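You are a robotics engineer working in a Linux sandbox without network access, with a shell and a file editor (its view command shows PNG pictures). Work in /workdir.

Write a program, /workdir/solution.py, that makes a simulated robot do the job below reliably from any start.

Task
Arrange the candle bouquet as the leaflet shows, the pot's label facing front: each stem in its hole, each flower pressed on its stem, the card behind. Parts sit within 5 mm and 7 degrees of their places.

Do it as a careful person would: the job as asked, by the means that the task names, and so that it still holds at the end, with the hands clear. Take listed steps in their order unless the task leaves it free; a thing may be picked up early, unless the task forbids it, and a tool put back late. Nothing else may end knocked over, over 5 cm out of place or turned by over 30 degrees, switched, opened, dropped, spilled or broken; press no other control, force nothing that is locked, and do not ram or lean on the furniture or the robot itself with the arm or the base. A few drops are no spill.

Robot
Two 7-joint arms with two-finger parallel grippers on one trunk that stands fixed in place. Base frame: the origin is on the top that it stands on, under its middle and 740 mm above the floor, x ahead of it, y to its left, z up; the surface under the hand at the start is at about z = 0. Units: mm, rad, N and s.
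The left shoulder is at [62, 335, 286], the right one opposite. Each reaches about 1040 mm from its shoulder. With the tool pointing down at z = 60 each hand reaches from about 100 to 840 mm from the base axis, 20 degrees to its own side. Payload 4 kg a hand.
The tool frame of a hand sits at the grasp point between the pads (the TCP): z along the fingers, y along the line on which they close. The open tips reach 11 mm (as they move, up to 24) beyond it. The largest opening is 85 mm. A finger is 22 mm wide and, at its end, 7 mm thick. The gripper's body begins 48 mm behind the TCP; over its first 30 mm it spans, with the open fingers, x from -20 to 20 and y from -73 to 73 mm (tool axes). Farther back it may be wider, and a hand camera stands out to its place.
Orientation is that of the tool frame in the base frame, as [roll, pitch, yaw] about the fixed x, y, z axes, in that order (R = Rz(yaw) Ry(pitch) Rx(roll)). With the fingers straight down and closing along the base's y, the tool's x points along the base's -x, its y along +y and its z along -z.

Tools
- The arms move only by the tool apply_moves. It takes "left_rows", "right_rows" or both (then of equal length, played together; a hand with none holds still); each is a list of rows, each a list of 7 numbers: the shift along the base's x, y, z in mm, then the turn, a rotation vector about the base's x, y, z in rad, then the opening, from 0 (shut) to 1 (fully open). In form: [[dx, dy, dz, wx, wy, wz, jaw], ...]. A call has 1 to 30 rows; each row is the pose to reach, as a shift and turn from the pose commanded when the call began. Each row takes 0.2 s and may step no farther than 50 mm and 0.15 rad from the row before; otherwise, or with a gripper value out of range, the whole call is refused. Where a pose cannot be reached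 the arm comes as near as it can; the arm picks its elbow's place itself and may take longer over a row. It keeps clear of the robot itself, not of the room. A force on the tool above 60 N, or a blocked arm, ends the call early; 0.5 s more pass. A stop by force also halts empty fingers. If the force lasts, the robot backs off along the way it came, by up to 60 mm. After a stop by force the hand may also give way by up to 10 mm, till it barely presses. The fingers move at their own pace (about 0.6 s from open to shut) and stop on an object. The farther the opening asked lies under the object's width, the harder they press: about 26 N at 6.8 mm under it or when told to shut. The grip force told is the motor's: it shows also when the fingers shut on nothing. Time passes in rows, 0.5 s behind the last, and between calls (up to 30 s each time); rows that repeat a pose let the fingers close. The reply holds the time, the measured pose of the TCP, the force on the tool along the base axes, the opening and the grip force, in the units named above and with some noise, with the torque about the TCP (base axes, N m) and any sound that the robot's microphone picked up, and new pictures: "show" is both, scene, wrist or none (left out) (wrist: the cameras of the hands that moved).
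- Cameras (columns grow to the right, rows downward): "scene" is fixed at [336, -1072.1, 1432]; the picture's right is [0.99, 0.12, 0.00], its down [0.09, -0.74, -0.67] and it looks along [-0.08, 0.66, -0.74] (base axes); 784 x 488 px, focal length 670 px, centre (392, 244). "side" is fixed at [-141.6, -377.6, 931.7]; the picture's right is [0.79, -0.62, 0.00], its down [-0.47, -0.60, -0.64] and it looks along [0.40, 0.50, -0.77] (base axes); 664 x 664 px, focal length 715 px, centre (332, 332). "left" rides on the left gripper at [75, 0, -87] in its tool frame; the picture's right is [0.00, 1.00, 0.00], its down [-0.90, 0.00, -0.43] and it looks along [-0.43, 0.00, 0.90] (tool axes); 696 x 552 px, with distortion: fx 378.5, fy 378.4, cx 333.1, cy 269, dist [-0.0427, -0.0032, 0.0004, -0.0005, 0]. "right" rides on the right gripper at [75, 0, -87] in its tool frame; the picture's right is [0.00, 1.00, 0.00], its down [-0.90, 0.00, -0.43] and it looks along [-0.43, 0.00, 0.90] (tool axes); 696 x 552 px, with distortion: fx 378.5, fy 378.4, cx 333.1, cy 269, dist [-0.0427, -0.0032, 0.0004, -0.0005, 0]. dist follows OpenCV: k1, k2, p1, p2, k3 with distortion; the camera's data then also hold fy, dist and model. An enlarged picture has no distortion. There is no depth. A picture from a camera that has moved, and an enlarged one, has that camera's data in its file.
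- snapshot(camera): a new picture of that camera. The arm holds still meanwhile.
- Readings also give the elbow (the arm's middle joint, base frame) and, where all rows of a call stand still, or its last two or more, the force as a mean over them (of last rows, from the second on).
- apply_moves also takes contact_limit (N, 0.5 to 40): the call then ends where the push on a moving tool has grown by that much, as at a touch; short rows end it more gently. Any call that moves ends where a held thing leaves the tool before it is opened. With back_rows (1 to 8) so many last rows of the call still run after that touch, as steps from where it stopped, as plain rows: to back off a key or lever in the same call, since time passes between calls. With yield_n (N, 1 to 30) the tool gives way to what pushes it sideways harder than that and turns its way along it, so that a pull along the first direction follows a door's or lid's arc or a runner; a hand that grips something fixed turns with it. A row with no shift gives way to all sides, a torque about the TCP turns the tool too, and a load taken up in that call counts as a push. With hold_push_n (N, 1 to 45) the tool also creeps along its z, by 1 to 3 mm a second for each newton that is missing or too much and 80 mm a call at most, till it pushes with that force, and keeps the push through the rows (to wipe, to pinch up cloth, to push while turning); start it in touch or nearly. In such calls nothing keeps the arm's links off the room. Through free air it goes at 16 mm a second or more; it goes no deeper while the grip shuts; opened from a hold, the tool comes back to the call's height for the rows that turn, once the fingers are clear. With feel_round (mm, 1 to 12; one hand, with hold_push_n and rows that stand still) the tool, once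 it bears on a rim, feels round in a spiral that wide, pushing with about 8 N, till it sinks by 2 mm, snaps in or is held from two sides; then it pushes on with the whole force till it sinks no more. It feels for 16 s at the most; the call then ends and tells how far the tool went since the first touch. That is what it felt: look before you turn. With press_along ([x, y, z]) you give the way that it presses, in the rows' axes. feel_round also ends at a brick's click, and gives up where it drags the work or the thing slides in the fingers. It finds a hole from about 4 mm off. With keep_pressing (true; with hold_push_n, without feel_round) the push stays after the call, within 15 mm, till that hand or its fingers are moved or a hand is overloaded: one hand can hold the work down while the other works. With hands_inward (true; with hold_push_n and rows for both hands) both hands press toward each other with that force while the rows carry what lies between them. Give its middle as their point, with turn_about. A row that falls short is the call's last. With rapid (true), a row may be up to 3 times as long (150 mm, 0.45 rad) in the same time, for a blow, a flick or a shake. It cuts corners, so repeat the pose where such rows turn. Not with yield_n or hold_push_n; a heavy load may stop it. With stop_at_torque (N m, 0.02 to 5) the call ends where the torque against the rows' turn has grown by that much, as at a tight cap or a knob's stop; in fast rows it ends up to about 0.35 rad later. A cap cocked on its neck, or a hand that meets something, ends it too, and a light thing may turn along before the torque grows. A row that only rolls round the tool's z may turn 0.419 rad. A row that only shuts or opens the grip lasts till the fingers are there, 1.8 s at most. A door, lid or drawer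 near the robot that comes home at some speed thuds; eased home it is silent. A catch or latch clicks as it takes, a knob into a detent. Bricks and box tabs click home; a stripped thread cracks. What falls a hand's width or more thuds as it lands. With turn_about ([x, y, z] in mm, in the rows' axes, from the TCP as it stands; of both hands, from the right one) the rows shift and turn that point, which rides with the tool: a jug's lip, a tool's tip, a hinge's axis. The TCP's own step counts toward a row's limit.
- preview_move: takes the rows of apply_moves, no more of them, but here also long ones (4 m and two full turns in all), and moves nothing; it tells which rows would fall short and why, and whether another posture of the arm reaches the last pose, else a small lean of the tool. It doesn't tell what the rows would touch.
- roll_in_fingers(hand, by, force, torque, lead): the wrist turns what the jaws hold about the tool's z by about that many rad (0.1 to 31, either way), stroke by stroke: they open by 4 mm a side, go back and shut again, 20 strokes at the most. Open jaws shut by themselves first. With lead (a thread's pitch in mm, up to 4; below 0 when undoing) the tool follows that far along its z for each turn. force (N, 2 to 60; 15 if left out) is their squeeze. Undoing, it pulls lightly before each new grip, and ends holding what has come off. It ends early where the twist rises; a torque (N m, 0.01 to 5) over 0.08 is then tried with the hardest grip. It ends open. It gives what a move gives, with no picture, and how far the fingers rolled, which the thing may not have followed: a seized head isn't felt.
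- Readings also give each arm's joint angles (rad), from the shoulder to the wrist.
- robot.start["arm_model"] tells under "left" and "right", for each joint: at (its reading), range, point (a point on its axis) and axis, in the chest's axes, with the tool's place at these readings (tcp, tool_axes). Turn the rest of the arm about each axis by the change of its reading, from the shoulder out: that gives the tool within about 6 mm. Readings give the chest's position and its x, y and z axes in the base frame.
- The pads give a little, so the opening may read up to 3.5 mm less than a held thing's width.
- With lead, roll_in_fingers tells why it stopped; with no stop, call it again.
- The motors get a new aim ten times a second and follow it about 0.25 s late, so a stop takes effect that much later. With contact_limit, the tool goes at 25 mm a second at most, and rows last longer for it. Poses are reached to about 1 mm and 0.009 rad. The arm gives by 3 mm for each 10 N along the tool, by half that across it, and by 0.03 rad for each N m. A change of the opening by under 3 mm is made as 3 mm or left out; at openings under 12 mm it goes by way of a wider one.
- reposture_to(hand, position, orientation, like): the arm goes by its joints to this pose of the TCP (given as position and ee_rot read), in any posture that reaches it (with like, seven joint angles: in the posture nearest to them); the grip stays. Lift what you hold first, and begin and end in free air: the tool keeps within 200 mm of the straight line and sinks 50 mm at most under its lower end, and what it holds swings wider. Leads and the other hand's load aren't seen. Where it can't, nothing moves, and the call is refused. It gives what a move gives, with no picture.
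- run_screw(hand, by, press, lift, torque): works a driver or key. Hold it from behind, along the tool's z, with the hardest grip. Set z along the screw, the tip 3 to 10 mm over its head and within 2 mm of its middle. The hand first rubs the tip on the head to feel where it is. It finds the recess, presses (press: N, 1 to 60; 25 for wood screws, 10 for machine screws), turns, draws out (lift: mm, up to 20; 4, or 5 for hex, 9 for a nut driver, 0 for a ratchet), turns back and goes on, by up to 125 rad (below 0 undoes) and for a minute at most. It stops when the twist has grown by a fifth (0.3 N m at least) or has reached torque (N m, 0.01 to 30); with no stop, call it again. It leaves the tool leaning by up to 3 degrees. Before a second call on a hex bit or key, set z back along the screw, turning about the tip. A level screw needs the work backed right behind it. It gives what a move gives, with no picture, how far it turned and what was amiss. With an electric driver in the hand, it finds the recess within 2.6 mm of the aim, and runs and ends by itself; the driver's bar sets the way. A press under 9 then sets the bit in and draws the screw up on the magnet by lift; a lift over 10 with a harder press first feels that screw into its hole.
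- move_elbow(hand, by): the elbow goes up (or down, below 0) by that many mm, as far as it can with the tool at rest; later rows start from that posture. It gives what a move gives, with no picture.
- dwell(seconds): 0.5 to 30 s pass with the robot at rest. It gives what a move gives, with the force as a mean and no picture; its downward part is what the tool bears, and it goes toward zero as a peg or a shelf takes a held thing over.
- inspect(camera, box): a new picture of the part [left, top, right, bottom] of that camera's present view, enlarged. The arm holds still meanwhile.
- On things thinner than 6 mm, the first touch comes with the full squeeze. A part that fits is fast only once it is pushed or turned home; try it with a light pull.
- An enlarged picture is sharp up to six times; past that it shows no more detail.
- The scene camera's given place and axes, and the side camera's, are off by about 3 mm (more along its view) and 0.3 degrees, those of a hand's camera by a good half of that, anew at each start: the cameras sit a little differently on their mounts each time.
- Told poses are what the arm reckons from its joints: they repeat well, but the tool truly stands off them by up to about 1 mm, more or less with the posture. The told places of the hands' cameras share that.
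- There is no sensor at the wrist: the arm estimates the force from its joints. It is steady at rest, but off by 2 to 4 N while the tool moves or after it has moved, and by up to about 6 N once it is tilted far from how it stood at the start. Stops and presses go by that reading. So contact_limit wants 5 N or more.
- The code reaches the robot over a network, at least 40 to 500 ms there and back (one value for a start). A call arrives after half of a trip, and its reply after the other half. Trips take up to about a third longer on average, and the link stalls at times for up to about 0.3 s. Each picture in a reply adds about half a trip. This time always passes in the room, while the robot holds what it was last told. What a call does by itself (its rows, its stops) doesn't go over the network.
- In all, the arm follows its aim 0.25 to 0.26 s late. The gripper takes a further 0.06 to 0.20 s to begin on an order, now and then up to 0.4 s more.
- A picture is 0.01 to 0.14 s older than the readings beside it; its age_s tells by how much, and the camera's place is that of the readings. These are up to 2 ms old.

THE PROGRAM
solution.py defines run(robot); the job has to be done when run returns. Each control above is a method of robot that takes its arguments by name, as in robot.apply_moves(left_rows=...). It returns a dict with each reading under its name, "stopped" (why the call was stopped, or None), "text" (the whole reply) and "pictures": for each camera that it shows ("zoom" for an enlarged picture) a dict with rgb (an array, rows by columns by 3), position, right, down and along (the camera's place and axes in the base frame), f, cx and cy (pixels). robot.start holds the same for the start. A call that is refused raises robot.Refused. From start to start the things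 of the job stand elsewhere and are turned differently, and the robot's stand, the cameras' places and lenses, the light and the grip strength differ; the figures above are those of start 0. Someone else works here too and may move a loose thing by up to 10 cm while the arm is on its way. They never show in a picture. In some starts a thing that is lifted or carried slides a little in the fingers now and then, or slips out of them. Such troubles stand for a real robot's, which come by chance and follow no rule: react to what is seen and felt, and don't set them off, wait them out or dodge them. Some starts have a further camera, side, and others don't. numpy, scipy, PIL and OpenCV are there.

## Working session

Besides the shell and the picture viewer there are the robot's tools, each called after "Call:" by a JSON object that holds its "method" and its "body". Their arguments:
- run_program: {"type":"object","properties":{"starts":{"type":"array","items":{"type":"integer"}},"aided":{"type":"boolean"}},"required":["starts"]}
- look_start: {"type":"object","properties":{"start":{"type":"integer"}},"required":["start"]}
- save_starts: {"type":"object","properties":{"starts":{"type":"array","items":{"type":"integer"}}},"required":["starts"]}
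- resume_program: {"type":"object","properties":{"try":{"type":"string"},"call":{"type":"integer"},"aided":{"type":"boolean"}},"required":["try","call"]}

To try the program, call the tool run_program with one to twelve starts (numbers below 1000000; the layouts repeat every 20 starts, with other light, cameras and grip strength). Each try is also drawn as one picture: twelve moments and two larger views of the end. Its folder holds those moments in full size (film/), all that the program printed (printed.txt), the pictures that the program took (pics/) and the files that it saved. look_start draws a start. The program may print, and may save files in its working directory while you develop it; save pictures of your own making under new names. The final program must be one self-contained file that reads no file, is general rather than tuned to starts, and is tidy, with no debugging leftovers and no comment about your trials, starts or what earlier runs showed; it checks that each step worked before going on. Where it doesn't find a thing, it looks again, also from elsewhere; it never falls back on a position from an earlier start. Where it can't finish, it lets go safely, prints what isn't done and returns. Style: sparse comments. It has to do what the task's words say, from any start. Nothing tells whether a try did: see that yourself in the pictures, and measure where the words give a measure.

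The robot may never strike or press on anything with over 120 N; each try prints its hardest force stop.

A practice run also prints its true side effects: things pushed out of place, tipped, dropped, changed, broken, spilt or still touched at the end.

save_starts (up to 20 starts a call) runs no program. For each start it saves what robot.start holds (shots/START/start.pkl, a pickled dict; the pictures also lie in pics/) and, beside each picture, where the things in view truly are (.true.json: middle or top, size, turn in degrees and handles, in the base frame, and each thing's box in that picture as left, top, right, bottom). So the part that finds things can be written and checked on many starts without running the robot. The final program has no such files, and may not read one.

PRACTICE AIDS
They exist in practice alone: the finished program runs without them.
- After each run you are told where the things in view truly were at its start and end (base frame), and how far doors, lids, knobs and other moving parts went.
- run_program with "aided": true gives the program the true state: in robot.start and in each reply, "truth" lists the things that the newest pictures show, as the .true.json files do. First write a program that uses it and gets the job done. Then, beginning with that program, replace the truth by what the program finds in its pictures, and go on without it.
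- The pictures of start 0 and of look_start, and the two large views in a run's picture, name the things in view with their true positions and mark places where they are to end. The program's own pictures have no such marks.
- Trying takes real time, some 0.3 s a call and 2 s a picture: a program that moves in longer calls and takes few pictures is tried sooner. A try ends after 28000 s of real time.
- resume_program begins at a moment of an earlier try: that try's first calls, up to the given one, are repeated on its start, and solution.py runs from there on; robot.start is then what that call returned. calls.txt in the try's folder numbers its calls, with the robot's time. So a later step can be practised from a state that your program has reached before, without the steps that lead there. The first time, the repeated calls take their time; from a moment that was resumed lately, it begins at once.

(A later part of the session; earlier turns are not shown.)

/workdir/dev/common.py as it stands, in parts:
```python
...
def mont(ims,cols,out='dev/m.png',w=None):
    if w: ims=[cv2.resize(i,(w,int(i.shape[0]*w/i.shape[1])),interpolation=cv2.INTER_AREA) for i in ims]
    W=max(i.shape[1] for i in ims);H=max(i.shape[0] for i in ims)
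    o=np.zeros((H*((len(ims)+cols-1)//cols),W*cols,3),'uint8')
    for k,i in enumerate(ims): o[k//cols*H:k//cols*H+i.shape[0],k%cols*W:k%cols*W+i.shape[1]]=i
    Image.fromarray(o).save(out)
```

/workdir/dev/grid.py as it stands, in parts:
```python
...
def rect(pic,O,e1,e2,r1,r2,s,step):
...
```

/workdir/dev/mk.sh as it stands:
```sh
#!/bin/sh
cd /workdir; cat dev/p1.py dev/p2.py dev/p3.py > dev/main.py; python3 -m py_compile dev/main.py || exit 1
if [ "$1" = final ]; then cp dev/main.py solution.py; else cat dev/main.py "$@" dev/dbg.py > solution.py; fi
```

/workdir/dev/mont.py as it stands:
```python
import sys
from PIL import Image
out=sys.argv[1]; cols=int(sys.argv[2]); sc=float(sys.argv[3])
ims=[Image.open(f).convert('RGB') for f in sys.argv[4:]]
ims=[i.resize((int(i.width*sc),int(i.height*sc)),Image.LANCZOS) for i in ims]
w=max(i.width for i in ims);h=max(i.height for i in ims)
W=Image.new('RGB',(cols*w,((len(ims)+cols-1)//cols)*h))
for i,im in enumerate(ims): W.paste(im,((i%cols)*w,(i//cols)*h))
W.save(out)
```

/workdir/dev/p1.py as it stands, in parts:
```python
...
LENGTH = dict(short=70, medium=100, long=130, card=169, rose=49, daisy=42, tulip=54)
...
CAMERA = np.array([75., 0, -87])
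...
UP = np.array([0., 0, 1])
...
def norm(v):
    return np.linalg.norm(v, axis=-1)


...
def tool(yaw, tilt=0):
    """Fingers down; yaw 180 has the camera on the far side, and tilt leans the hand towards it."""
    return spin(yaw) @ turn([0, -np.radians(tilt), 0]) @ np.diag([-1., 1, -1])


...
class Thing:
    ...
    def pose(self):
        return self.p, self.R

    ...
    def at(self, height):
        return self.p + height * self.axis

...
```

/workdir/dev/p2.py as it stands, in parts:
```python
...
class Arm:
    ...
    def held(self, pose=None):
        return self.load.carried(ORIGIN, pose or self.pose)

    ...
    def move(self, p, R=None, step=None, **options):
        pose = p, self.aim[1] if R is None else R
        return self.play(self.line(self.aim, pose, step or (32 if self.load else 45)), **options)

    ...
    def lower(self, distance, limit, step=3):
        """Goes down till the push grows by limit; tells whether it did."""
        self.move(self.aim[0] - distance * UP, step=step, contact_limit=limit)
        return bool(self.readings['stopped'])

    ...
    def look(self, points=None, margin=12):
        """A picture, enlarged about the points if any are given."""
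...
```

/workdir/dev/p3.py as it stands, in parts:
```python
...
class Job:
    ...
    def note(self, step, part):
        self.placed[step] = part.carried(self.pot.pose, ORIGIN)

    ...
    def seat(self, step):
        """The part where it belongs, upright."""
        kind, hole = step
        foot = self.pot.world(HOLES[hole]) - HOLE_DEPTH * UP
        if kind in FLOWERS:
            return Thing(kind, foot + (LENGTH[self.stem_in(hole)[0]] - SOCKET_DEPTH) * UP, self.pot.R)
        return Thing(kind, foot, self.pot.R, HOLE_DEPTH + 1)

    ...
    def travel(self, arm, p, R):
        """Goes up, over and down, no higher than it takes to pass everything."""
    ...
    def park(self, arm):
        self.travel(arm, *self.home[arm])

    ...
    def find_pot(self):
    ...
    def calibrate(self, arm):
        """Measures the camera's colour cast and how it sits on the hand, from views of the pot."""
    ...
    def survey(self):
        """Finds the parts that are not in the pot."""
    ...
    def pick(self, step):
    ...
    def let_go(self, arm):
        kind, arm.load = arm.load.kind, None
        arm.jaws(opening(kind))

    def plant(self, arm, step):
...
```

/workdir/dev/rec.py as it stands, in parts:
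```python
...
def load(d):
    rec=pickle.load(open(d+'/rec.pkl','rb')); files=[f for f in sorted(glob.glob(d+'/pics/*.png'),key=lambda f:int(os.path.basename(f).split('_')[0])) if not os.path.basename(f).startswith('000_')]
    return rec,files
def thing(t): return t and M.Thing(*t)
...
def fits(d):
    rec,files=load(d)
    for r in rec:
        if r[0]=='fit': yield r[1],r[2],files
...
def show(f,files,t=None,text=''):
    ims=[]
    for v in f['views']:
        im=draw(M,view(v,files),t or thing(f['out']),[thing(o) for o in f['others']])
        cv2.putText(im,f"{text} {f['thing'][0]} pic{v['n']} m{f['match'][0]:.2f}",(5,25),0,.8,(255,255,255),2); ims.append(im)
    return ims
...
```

View /workdir/dev/m.png

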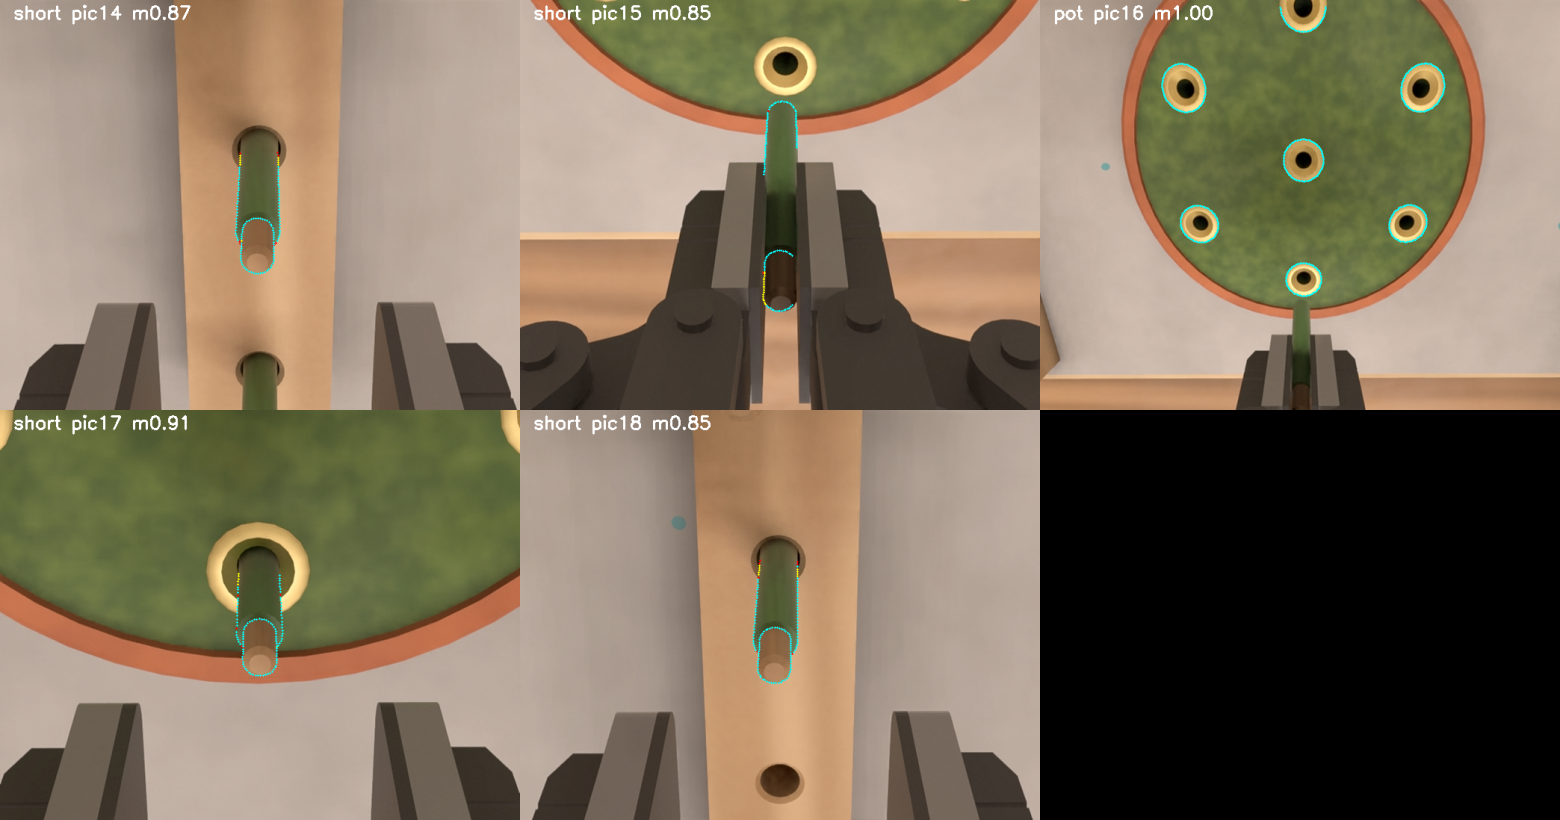

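Call:
{"method": "run_program", "body": {"starts": [5,0], "aided": true}}

```text
start 5: the program ran to its end; ended at 169 s after 84 calls; force stops 0; side effects: stem5 is still touched; picture: runs/012_start5/film.png
truly, at the start (base frame, mm): long stem middle [488.0, 120.0, 78.0], turned -90.0 degrees; medium stem middle [389.0, 121.0, 63.0], turned -90.0 degrees; medium stem middle [439.0, 121.0, 63.0], turned -90.0 degrees; short stem middle [290.0, 120.0, 48.0], turned -90.0 degrees; short stem middle [240.0, 120.0, 48.0], turned -90.0 degrees; short stem middle [340.0, 120.0, 48.0], turned -90.0 degrees; card pick middle [367.0, 228.0, 98.0], turned -90.0 degrees; wax rose middle [365.0, -370.0, 49.0], turned -90.0 degrees; wax tulip middle [460.0, -370.0, 51.0], turned -90.0 degrees; wax tulip middle [270.0, -275.0, 51.0], turned -90.0 degrees; wax daisy middle [270.0, -370.0, 45.0], turned -90.0 degrees; wax rose middle [460.0, -275.0, 49.0], turned -90.0 degrees; wax daisy middle [365.0, -275.0, 45.0], turned -90.0 degrees; flower pot middle [365.0, -70.0, 44.0], turned -90.0 degrees; bouquet leaflet middle [639.0, -98.0, 133.0], turned -90.0 degrees; pale work board middle [365.0, -70.0, 19.0], turned -90.0 degrees
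truly, at the end (base frame, mm): long stem middle [488.0, 120.0, 78.0], turned -90.0 degrees; medium stem middle [389.0, 121.0, 63.0], turned -90.0 degrees; medium stem middle [439.0, 121.0, 63.0], turned -90.0 degrees; short stem middle [309.0, -70.0, 73.0], turned -91.0 degrees; short stem middle [240.0, 120.0, 48.0], turned -90.0 degrees; short stem middle [338.0, -23.0, 107.0], turned -73.0 degrees; card pick middle [368.0, 228.0, 98.0], turned -90.0 degrees; wax rose middle [365.0, -370.0, 49.0], turned -90.0 degrees; wax tulip middle [460.0, -370.0, 51.0], turned -90.0 degrees; wax tulip middle [270.0, -275.0, 51.0], turned -90.0 degrees; wax daisy middle [270.0, -370.0, 45.0], turned -90.0 degrees; wax rose middle [460.0, -275.0, 49.0], turned -90.0 degrees; wax daisy middle [365.0, -275.0, 45.0], turned -90.0 degrees; flower pot middle [365.0, -70.0, 44.0], turned -90.0 degrees; pale work board middle [365.0, -70.0, 19.0], turned -90.0 degrees; bouquet leaflet middle [639.0, -98.0, 133.0], turned -90.0 degrees
MISHAP 168.9 plant [('short', 2)] it missed the hole
^^^
  File "solution.py", line 987, in do
    (self.press_on if step[0] in FLOWERS else self.plant)(arm, step)
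    ~~~~~~~~~~~~~~~~~~~~~~~~~~~~~~~~~~~~~~~~~~~~~~~~~~~~~^^^^^^^^^^^
  File "solution.py", line 1055, in g
    try: out = f(self, *a, **k)
               ~^^^^^^^^^^^^^^^
  File "solution.py", line 962, in plant
    raise Mishap('it missed the hole')
<run_path>.Mishap: it missed the hole

t 168.9 pics 21 cpu 20

start 0: the program ran to its end; ended at 206 s after 99 calls; force stops 0; side effects: stem4 is still touched; picture: runs/012_start0/film.png
truly, at the start (base frame, mm): long stem middle [438.0, 220.0, 78.0], turned -90.0 degrees; medium stem middle [339.0, 221.0, 63.0], turned -90.0 degrees; medium stem middle [389.0, 221.0, 63.0], turned -90.0 degrees; short stem middle [240.0, 220.0, 48.0], turned -90.0 degrees; short stem middle [190.0, 220.0, 48.0], turned -90.0 degrees; short stem middle [290.0, 220.0, 48.0], turned -90.0 degrees; card pick middle [317.0, 329.0, 98.0], turned -90.0 degrees; wax rose middle [315.0, -270.0, 49.0], turned -90.0 degrees; wax tulip middle [410.0, -270.0, 51.0], turned -90.0 degrees; wax tulip middle [220.0, -175.0, 51.0], turned -90.0 degrees; wax daisy middle [220.0, -270.0, 45.0], turned -90.0 degrees; wax rose middle [410.0, -175.0, 49.0], turned -90.0 degrees; wax daisy middle [315.0, -175.0, 45.0], turned -90.0 degrees; flower pot middle [315.0, 30.0, 44.0], turned -90.0 degrees; bouquet leaflet middle [585.0, 30.0, 133.0], turned -90.0 degrees; pale work board middle [315.0, 30.0, 19.0], turned -90.0 degrees
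truly, at the end (base frame, mm): long stem middle [438.0, 220.0, 78.0], turned -90.0 degrees; medium stem middle [339.0, 221.0, 63.0], turned -90.0 degrees; medium stem middle [389.0, 221.0, 63.0], turned -90.0 degrees; short stem middle [259.0, 30.0, 73.0], turned -54.0 degrees; short stem middle [287.0, -20.0, 105.0], turned -49.0 degrees; short stem middle [287.0, 78.0, 73.0], turned -102.0 degrees; card pick middle [318.0, 329.0, 98.0], turned -90.0 degrees; wax rose middle [315.0, -270.0, 49.0], turned -90.0 degrees; wax tulip middle [410.0, -270.0, 51.0], turned -90.0 degrees; wax tulip middle [220.0, -175.0, 51.0], turned -90.0 degrees; wax daisy middle [220.0, -270.0, 45.0], turned -90.0 degrees; wax rose middle [410.0, -175.0, 49.0], turned -90.0 degrees; wax daisy middle [315.0, -175.0, 45.0], turned -90.0 degrees; flower pot middle [315.0, 30.0, 44.0], turned -90.0 degrees; pale work board middle [315.0, 30.0, 19.0], turned -90.0 degrees; bouquet leaflet middle [585.0, 30.0, 133.0], turned -90.0 degrees
MISHAP 206.0 plant [('short', 4)] it missed the hole
^^^
  File "solution.py", line 987, in do
    (self.press_on if step[0] in FLOWERS else self.plant)(arm, step)
    ~~~~~~~~~~~~~~~~~~~~~~~~~~~~~~~~~~~~~~~~~~~~~~~~~~~~~^^^^^^^^^^^
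  File "solution.py", line 1055, in g
    try: out = f(self, *a, **k)
               ~^^^^^^^^^^^^^^^
  File "solution.py", line 962, in plant
    raise Mishap('it missed the hole')
<run_path>.Mishap: it missed the hole

t 206.0 pics 25 cpu 19
```

```bash
cd /workdir; grep -v '    \. ' runs/012_start5/log.txt | grep -v 'fit survey' | cut -c1-150 | head -130
```

```text
   0.0 find_pot []
  20.6 calibrate ['left']
  53.5   mount [ 0.5  1.1 -2. ] [-0.11, -0.08, 0.18] pot [364.3 -70.7  73.3] white [181.9 160.8 145.7]
  53.5 calibrate ['right']
  89.5   mount [ 0.1  0.9 -0.5] [0.16, -0.05, 0.09] pot [365.3 -69.3  72.4] white [152.9 147.9 139.9]
  89.5 survey []
 111.3   found daisy [ 364.5 -274.8   23.6] [-0. -0.  1.]
 111.3   found daisy [ 269.  -370.    23.6] [ 0. -0.  1.]
 111.3   found tulip [ 459.5 -369.2   23.6] [ 0. -0.  1.]
 111.3   found tulip [ 269.2 -274.9   23.5] [0. 0. 1.]
 111.3   found rose [ 459.6 -274.7   23.6] [ 0. -0.  1.]
 111.3   found rose [ 364.4 -369.6   23.6] [ 0. -0.  1.]
 111.3   found medium [390.  122.8  12.1] [-0.  0.  1.]
 111.3   found medium [440.1 122.4  12.4] [-0. -0.  1.]
 111.3   found short [290.5 120.7  12.3] [0. 0. 1.]
 111.3   found short [340.4 120.9  12.1] [ 0. -0.  1.]
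 111.3   found long [490.5 120.7  12.5] [-0. -0.  1.]
 111.3   found short [240.8 119.9  12.4] [0. 0. 1.]
 111.3   found card [364.9 229.8  12.7] [ 0. -0.  1.]
 111.3 do [('short', 3)]
 111.3 pick [('short', 3)]
 130.1   fit pick short pic [14] moved [-0.4 -1.3 -0. ] tilt 0.3 match [87.] err [-0.  -0.7 -0.7] 0 0.1s
 133.8 grip ['left', 'short']
 137.0 plant ['left', ('short', 3)]
 140.4   fit check_load short pic [15] moved [-2.   0.5  0.3] tilt 1.8 match [93.] err [-0.9 -0.8 -0.5] 0 0.1s
 140.4   fit track_pot pot pic [16] moved [-0.8 -1.6  0.5] tilt 0.0 match [100.] err [-0.4 -0.9 28.9] 0 0.4s
 150.3   fit check_placed short pic [17] moved [-0.1  0.  -0.1] tilt 0.7 match [89.] err [-0.1 -0.8 -0.2] 0 0.2s
 150.3 do [('short', 2)]
 150.3 pick [('short', 2)]
 153.9   fit pick short pic [18] moved [-0.4 -1.7  0. ] tilt 0.2 match [84.] err [-0.1 -0.8 -0.9] 0 0.1s
 157.7 grip ['left', 'short']
 160.9 plant ['left', ('short', 2)]
 164.2   fit check_load short pic [19] moved [-5.   0.8  1. ] tilt 4.7 match [72.] err [-2.4 -0.8  0.2] 0 0.2s
 164.2   fit track_pot pot pic [20] moved [-0.1  0.1  0.3] tilt 0.0 match [100.] err [-0.5 -0.8 29.2] 0 0.4s
 168.9 MISHAP in plant it missed the hole
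 168.9 Traceback (most recent call last):
  File "solution.py", line 1071, in run
    try: _run(_Spy(robot))
         ~~~~^^^^^^^^^^^^^
  File "solution.py", line 1005, in run
    Job(robot).work()
    ~~~~~~~~~~~~~~~^^
  File "solution.py", line 999, in work
    self.do(step)
    ~~~~~~~^^^^^^
  File "solution.py", line 1055, in g
    try: out = f(self, *a, **k)
               ~^^^^^^^^^^^^^^^
  File "solution.py", line 987, in do
    (self.press_on if step[0] in FLOWERS else self.plant)(arm, step)
    ~~~~~~~~~~~~~~~~~~~~~~~~~~~~~~~~~~~~~~~~~~~~~~~~~~~~~^^^^^^^^^^^
  File "solution.py", line 1055, in g
    try: out = f(self, *a, **k)
               ~^^^^^^^^^^^^^^^
  File "solution.py", line 962, in plant
    raise Mishap('it missed the hole')
<run_path>.Mishap: it missed the hole
```

```bash
cd /workdir; grep 'fit check_load\|fit pick' runs/012_start0/log.txt | cut -c1-150;  grep -B14 MISHAP runs/012_start5/log.txt | cut -c1-170; python3 - <<'E'
import sys; sys.path.insert(0,'dev')
from rec import *
ims=[]
for d in ('runs/012_start5','runs/012_start0'):
  for tag,f,files in fits(d):
    if tag=='check_load':
        im=show(f,files)[0]; ims.append(cv2.resize(im[60:480,260:440],None,fx=1.7,fy=1.7,interpolation=cv2.INTER_CUBIC)); v=f['views'][0]
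        for k in ('thing','out'):
            t=thing(f[k]); print(k,(t.p-v['p'])@v['R'],(t.top-v['p'])@v['R'],end=' ')
        print(f['truth']['centre']-v['p'],f['truth']['tilt'])
mont(ims,5)
E
```

```text
 134.2   fit pick short pic [14] moved [ 1.2 -0.3 -0.1] tilt 0.1 match [91.] err [ 0.8 -1.  -0.7] 0 0.2s
 145.5   fit check_load short pic [15] moved [-3.6 -0.   0.1] tilt 2.7 match [86.] err [ 0.1 -1.5 -1. ] 0 0.1s
 160.4   fit pick short pic [18] moved [ 1.6  0.5 -0. ] tilt 0.3 match [92.] err [ 1.  -1.  -0.8] 0 0.2s
 171.8   fit check_load short pic [19] moved [-3.5 -0.2  0.3] tilt 3.0 match [85.] err [-0.  -0.5 -0.9] 0 0.2s
 187.0   fit pick short pic [22] moved [ 1.3 -0.7 -0.1] tilt 0.4 match [93.] err [ 0.8 -1.3 -0.8] 0 0.2s
 200.5   fit check_load short pic [23] moved [-4.2 -0.5  0.1] tilt 3.0 match [80.] err [-0.3 -0.8 -1. ] 1 0.2s
 153.9     . l 1 [340.5 120.2 132.1] F [-1.2  1.7  2. ] g 26.9 0.1 q [ 0.2  0.4 -0.6  2.1  0.4  0.8 -0.7] 
 153.9   fit pick short pic [18] moved [-0.4 -1.7  0. ] tilt 0.2 match [84.] err [-0.1 -0.8 -0.9] 0 0.1s
 155.5     . l 1 [339.1 119.5 112.2] F [-1.2  1.4  0. ] g 26.9 0.0 q [ 0.2  0.5 -0.6  2.1  0.4  0.7 -0.8] 
 157.7     . l 7 [339.8 119.7  78.8] F [-2.2  2.6  2.9] g 26.9 0.1 q [ 0.3  0.5 -0.5  2.1  0.5  0.6 -0.8] 
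 157.7 grip ['left', 'short']
 159.5     . l 3 [340.  119.6  79.1] F [-2.1  2.6  3. ] g 6.7 38.7 q [ 0.3  0.5 -0.5  2.1  0.5  0.6 -0.8] 
 160.9     . l 3 [339.4 119.5 114.4] F [-2.2  1.6  0.1] g 6.7 39.0 q [ 0.2  0.5 -0.6  2.1  0.4  0.7 -0.8] 
 160.9 plant ['left', ('short', 2)]
 162.2     . l 2 [339.4 119.9 170. ] F [-0.8 -0.6  1.4] g 6.7 39.1 q [ 0.1  0.4 -0.7  2.   0.3  0.9 -0.7] 
 164.2     . l 5 [336.8 -22.4 170.6] F [-2.2  0.4  1.6] g 6.7 39.3 q [ 0.5  0.5 -0.6  1.7  0.3  1.  -1.2] 
 164.2   fit check_load short pic [19] moved [-5.   0.8  1. ] tilt 4.7 match [72.] err [-2.4 -0.8  0.2] 0 0.2s
 164.2   fit track_pot pot pic [20] moved [-0.1  0.1  0.3] tilt 0.0 match [100.] err [-0.5 -0.8 29.2] 0 0.4s
 166.7     . l 1 [336.4 -21.9 150.8] F [-1.5  1.1  0.2] g 6.7 39.2 q [ 0.6  0.5 -0.5  1.8  0.4  0.9 -1.3] 
 168.9     . l 17 [335.9 -22.6 137.6] F [-4.1  0.2  1.2] g 6.7 39.2 q [ 0.6  0.5 -0.5  1.8  0.4  0.8 -1.3] ['stopped in row 7 (left hand): the force on the tool changed b
 168.9 MISHAP in plant it missed the hole
thing [-0.43  0.39 66.81] [-0.07  0.53 -3.19] out [-2.4  -0.13 66.52] [ 0.65  0.17 -3.42] [  0.42   0.63 -31.07] 0
thing [-0.33  0.46 66.97] [-0.05  0.52 -3.03] out [-5.35 -0.32 65.93] [ 0.66  0.16 -3.81] [  0.18   0.9  -31.23] 0
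thing [17.13 -0.04 65.07] [-0.65  0.1  -2.64] out [13.65 -0.02 65.88] [-0.8   0.35 -2.61] [ -1.84   1.27 -31.19] 0
thing [17.03 -0.28 64.83] [-1.06 -0.27 -2.79] out [13.55 -0.06 65.43] [-1.   -0.18 -3.04] [ -1.96   0.57 -30.85] 0
thing [24.93 -0.59 62.3 ] [-1.16 -0.29 -2.65] out [21.05 -0.03 63.79] [-1.44 -0.24 -2.5 ] [ -1.94   0.71 -31.1 ] 1
```

View /workdir/dev/m.png

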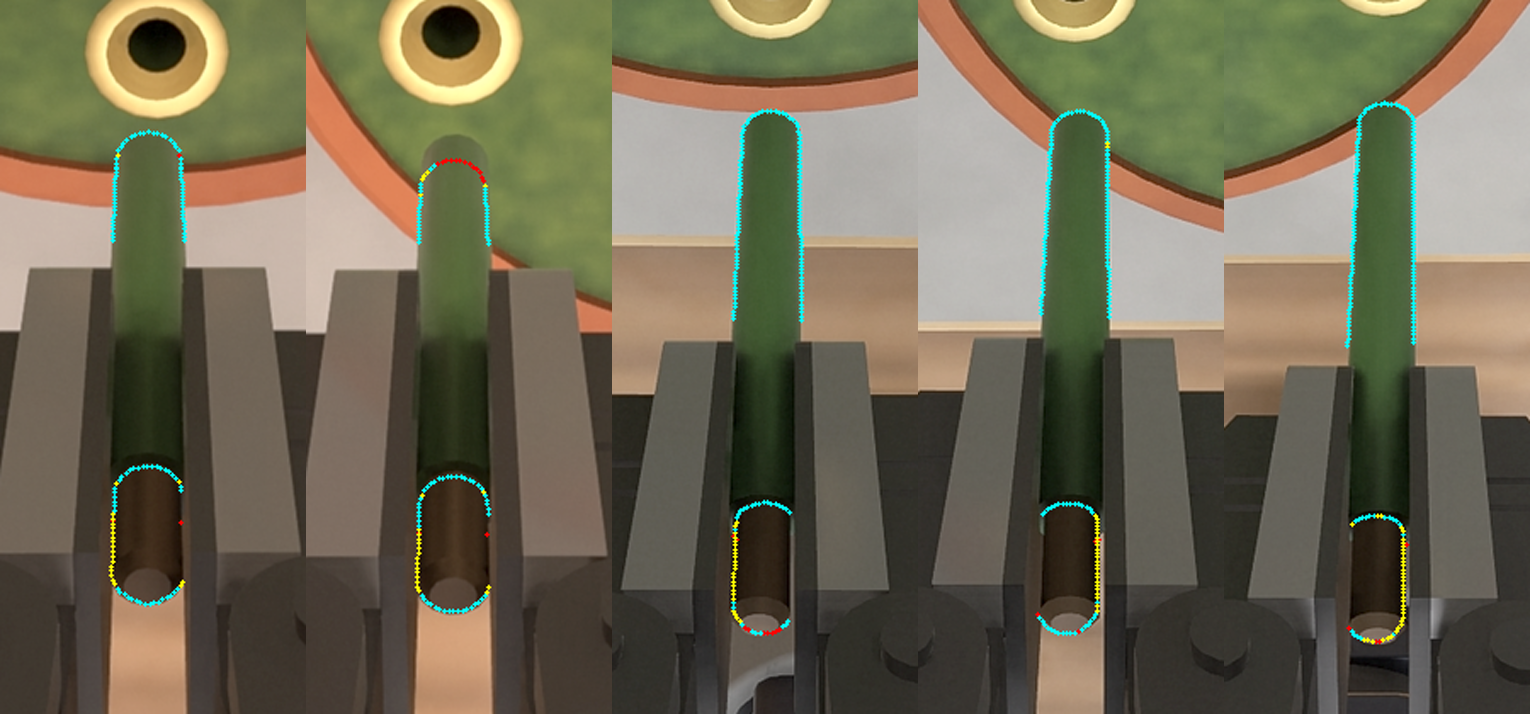

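```bash
cd /workdir; cat > dev/x1.py <<'E'


def _work(self):
    import pickle
    from PIL import Image
    self.find_pot()
    for arm in self.arms:
        self.calibrate(arm)
    self.survey()
    L, R = self.arms
    for step in (('long', 6), ('card', 0)):
        arm = self.pick(step)
        self.travel(arm, self.pot.p + [0, 130, 260], tool(180))
        T = tool(90, 40)
        self.travel(R, self.pot.p + [0, -150, 290] - T @ CAMERA, T)
        part = arm.held()
        for i, pts in enumerate(([part.p, part.top], [part.p], [part.at(LENGTH[step[0]] - 20)])):
            v = R.look(np.array(pts), 15)
            pickle.dump((v.picture, part.p, part.R), open(f'{step[0]}{i}.pkl', 'wb')); Image.fromarray(v.picture['rgb']).save(f'{step[0]}{i}.png')
        self.park(R)
        try:
            self.plant(arm, step)
            self.note(step, self.seat(step))
        except Mishap:
            arm.lower(40, 25); self.let_go(arm)
        arm.move(arm.pose[0] + 60 * UP)
Job.work = _work
E
dev/mk.sh dev/x1.py
```

```text
(no output)
```

Call:
{"method": "run_program", "body": {"starts": [5], "aided": true}}

```text
start 5: the program ran to its end; ended at 222 s after 103 calls; force stops 0; side effects: none; picture: runs/013_start5/film.png
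truly, at the start (base frame, mm): long stem middle [488.0, 120.0, 78.0], turned -90.0 degrees; medium stem middle [389.0, 121.0, 63.0], turned -90.0 degrees; medium stem middle [439.0, 121.0, 63.0], turned -90.0 degrees; short stem middle [290.0, 120.0, 48.0], turned -90.0 degrees; short stem middle [240.0, 120.0, 48.0], turned -90.0 degrees; short stem middle [340.0, 120.0, 48.0], turned -90.0 degrees; card pick middle [367.0, 228.0, 98.0], turned -90.0 degrees; wax rose middle [365.0, -370.0, 49.0], turned -90.0 degrees; wax tulip middle [460.0, -370.0, 51.0], turned -90.0 degrees; wax tulip middle [270.0, -275.0, 51.0], turned -90.0 degrees; wax daisy middle [270.0, -370.0, 45.0], turned -90.0 degrees; wax rose middle [460.0, -275.0, 49.0], turned -90.0 degrees; wax daisy middle [365.0, -275.0, 45.0], turned -90.0 degrees; flower pot middle [365.0, -70.0, 44.0], turned -90.0 degrees; bouquet leaflet middle [639.0, -98.0, 133.0], turned -90.0 degrees; pale work board middle [365.0, -70.0, 19.0], turned -90.0 degrees
truly, at the end (base frame, mm): long stem middle [365.0, -70.0, 103.0], turned -93.0 degrees; medium stem middle [389.0, 121.0, 63.0], turned -90.0 degrees; medium stem middle [439.0, 121.0, 63.0], turned -90.0 degrees; short stem middle [290.0, 120.0, 48.0], turned -90.0 degrees; short stem middle [240.0, 120.0, 48.0], turned -90.0 degrees; short stem middle [340.0, 120.0, 48.0], turned -90.0 degrees; card pick middle [423.0, -70.0, 123.0], turned 90.0 degrees; wax rose middle [365.0, -370.0, 49.0], turned -90.0 degrees; wax tulip middle [460.0, -370.0, 51.0], turned -90.0 degrees; wax tulip middle [270.0, -275.0, 51.0], turned -90.0 degrees; wax daisy middle [270.0, -370.0, 45.0], turned -90.0 degrees; wax rose middle [460.0, -275.0, 49.0], turned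 -90.0 degrees; wax daisy middle [365.0, -275.0, 45.0], turned -90.0 degrees; flower pot middle [365.0, -70.0, 44.0], turned -90.0 degrees; pale work board middle [365.0, -70.0, 19.0], turned -90.0 degrees; bouquet leaflet middle [639.0, -98.0, 133.0], turned -90.0 degrees
t 221.9 pics 26 cpu 27
```

```bash
cd /workdir; R=runs/013_start5; grep 'fit \|MISH' $R/log.txt | grep -v survey | cut -c1-150; python3 dev/mont.py dev/m.png 3 0.72 $R/long0.png $R/long1.png $R/long2.png $R/card0.png $R/card1.png $R/card2.png
```

```text
 137.4   fit pick long pic [14] moved [-0.5 -1.7 -0. ] tilt 2.8 match [83.] err [ 0.  -0.7 -0.1] 2 0.2s
 165.9   fit check_load long pic [18] moved [-3.4  0.3  9.9] tilt 1.1 match [70.] err [-1.9 -0.7 10. ] 0 0.2s
 165.9   fit track_pot pot pic [19] moved [-0.5 -1.2  0.7] tilt 0.0 match [99.] err [-0.2 -0.6 29.6] 0 0.5s
 180.6   fit pick card pic [20] moved [-0.2  0.7 -0.4] tilt 2.1 match [95.] err [-0.8 -0.  -1.2] 2 0.3s
 211.6   fit check_load card pic [24] moved [-0.6  5.2 -5.7] tilt 2.2 match [98.] err [-0.8  0.2  0.1] 2 0.2s
 211.6   fit track_pot pot pic [25] moved [-0.4 -0.2 -0. ] tilt 0.0 match [99.] err [-0.6 -0.7 29.5] 0 0.4s
```

View /workdir/dev/m.png

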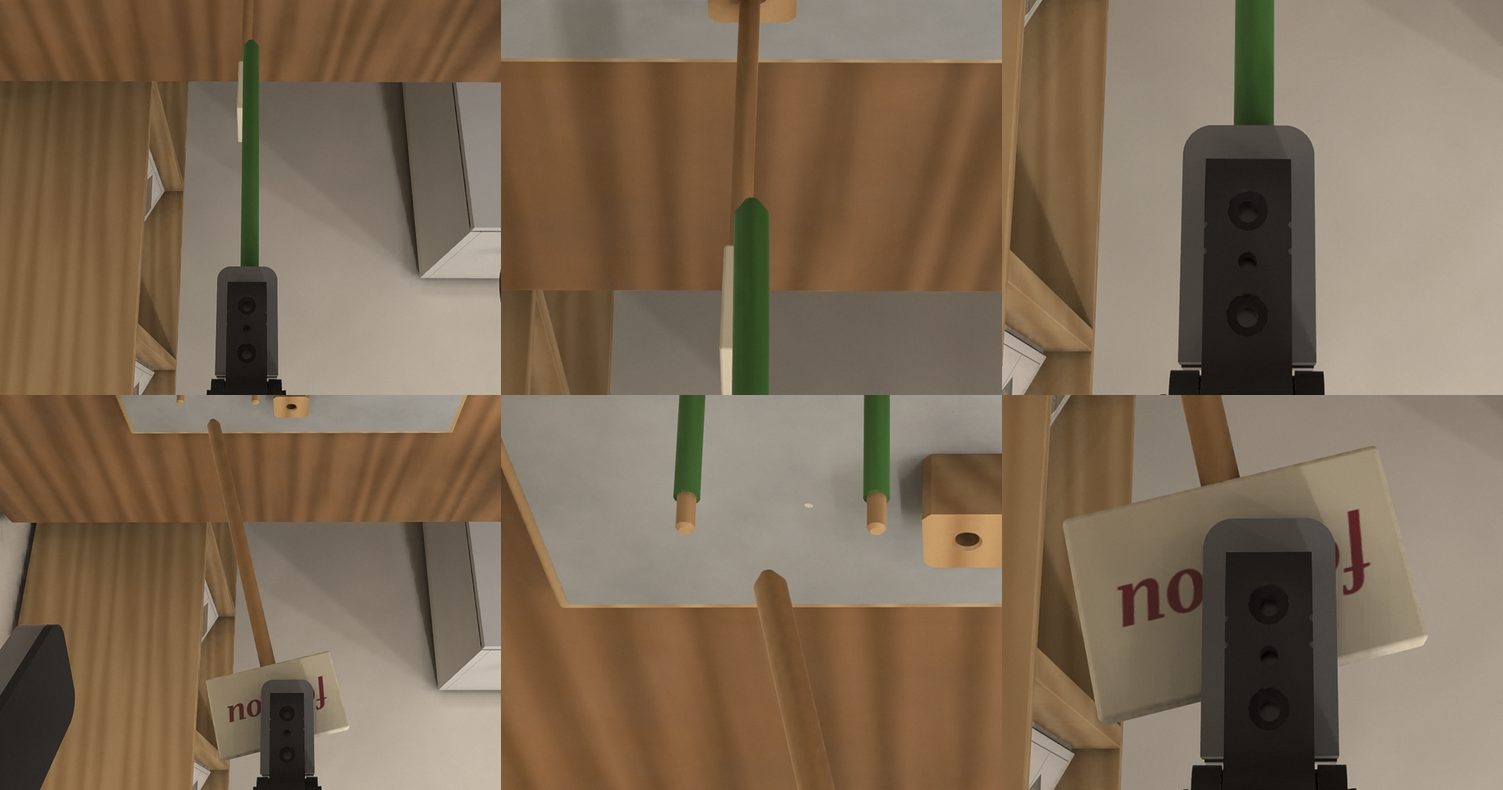

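```bash
cd /workdir; cat > dev/g3.py <<'E'
import sys; sys.path.insert(0,'dev')
from grid import *
R='runs/013_start5/'; out=[]
for n,r1,r2,s,st,off in (('long1',(-10,10),(-5,25),18,2,0),('card1',(-10,10),(-5,25),18,2,0),('card2',(-35,35),(120,180),9,5,-4),('card0',(-35,35),(-5,175),3,10,0)):
    pic,p,T=pickle.load(open(R+n+'.pkl','rb')); a=T[:,2]; e1=np.cross([0,1,0],a); e1/=np.linalg.norm(e1)
    out.append(rect(pic,p+[0,off,0],e1,a,r1,r2,s,st)[:540])
cv2.imwrite('dev/m.png',np.hstack(out)[...,::-1])
E
python3 dev/g3.py; python3 dev/rec.py 'check_load|pick' 2 runs/013_start5 >/dev/null; cp dev/m.png dev/m2.png; python3 dev/g3.py
```

```text
(no output)
```

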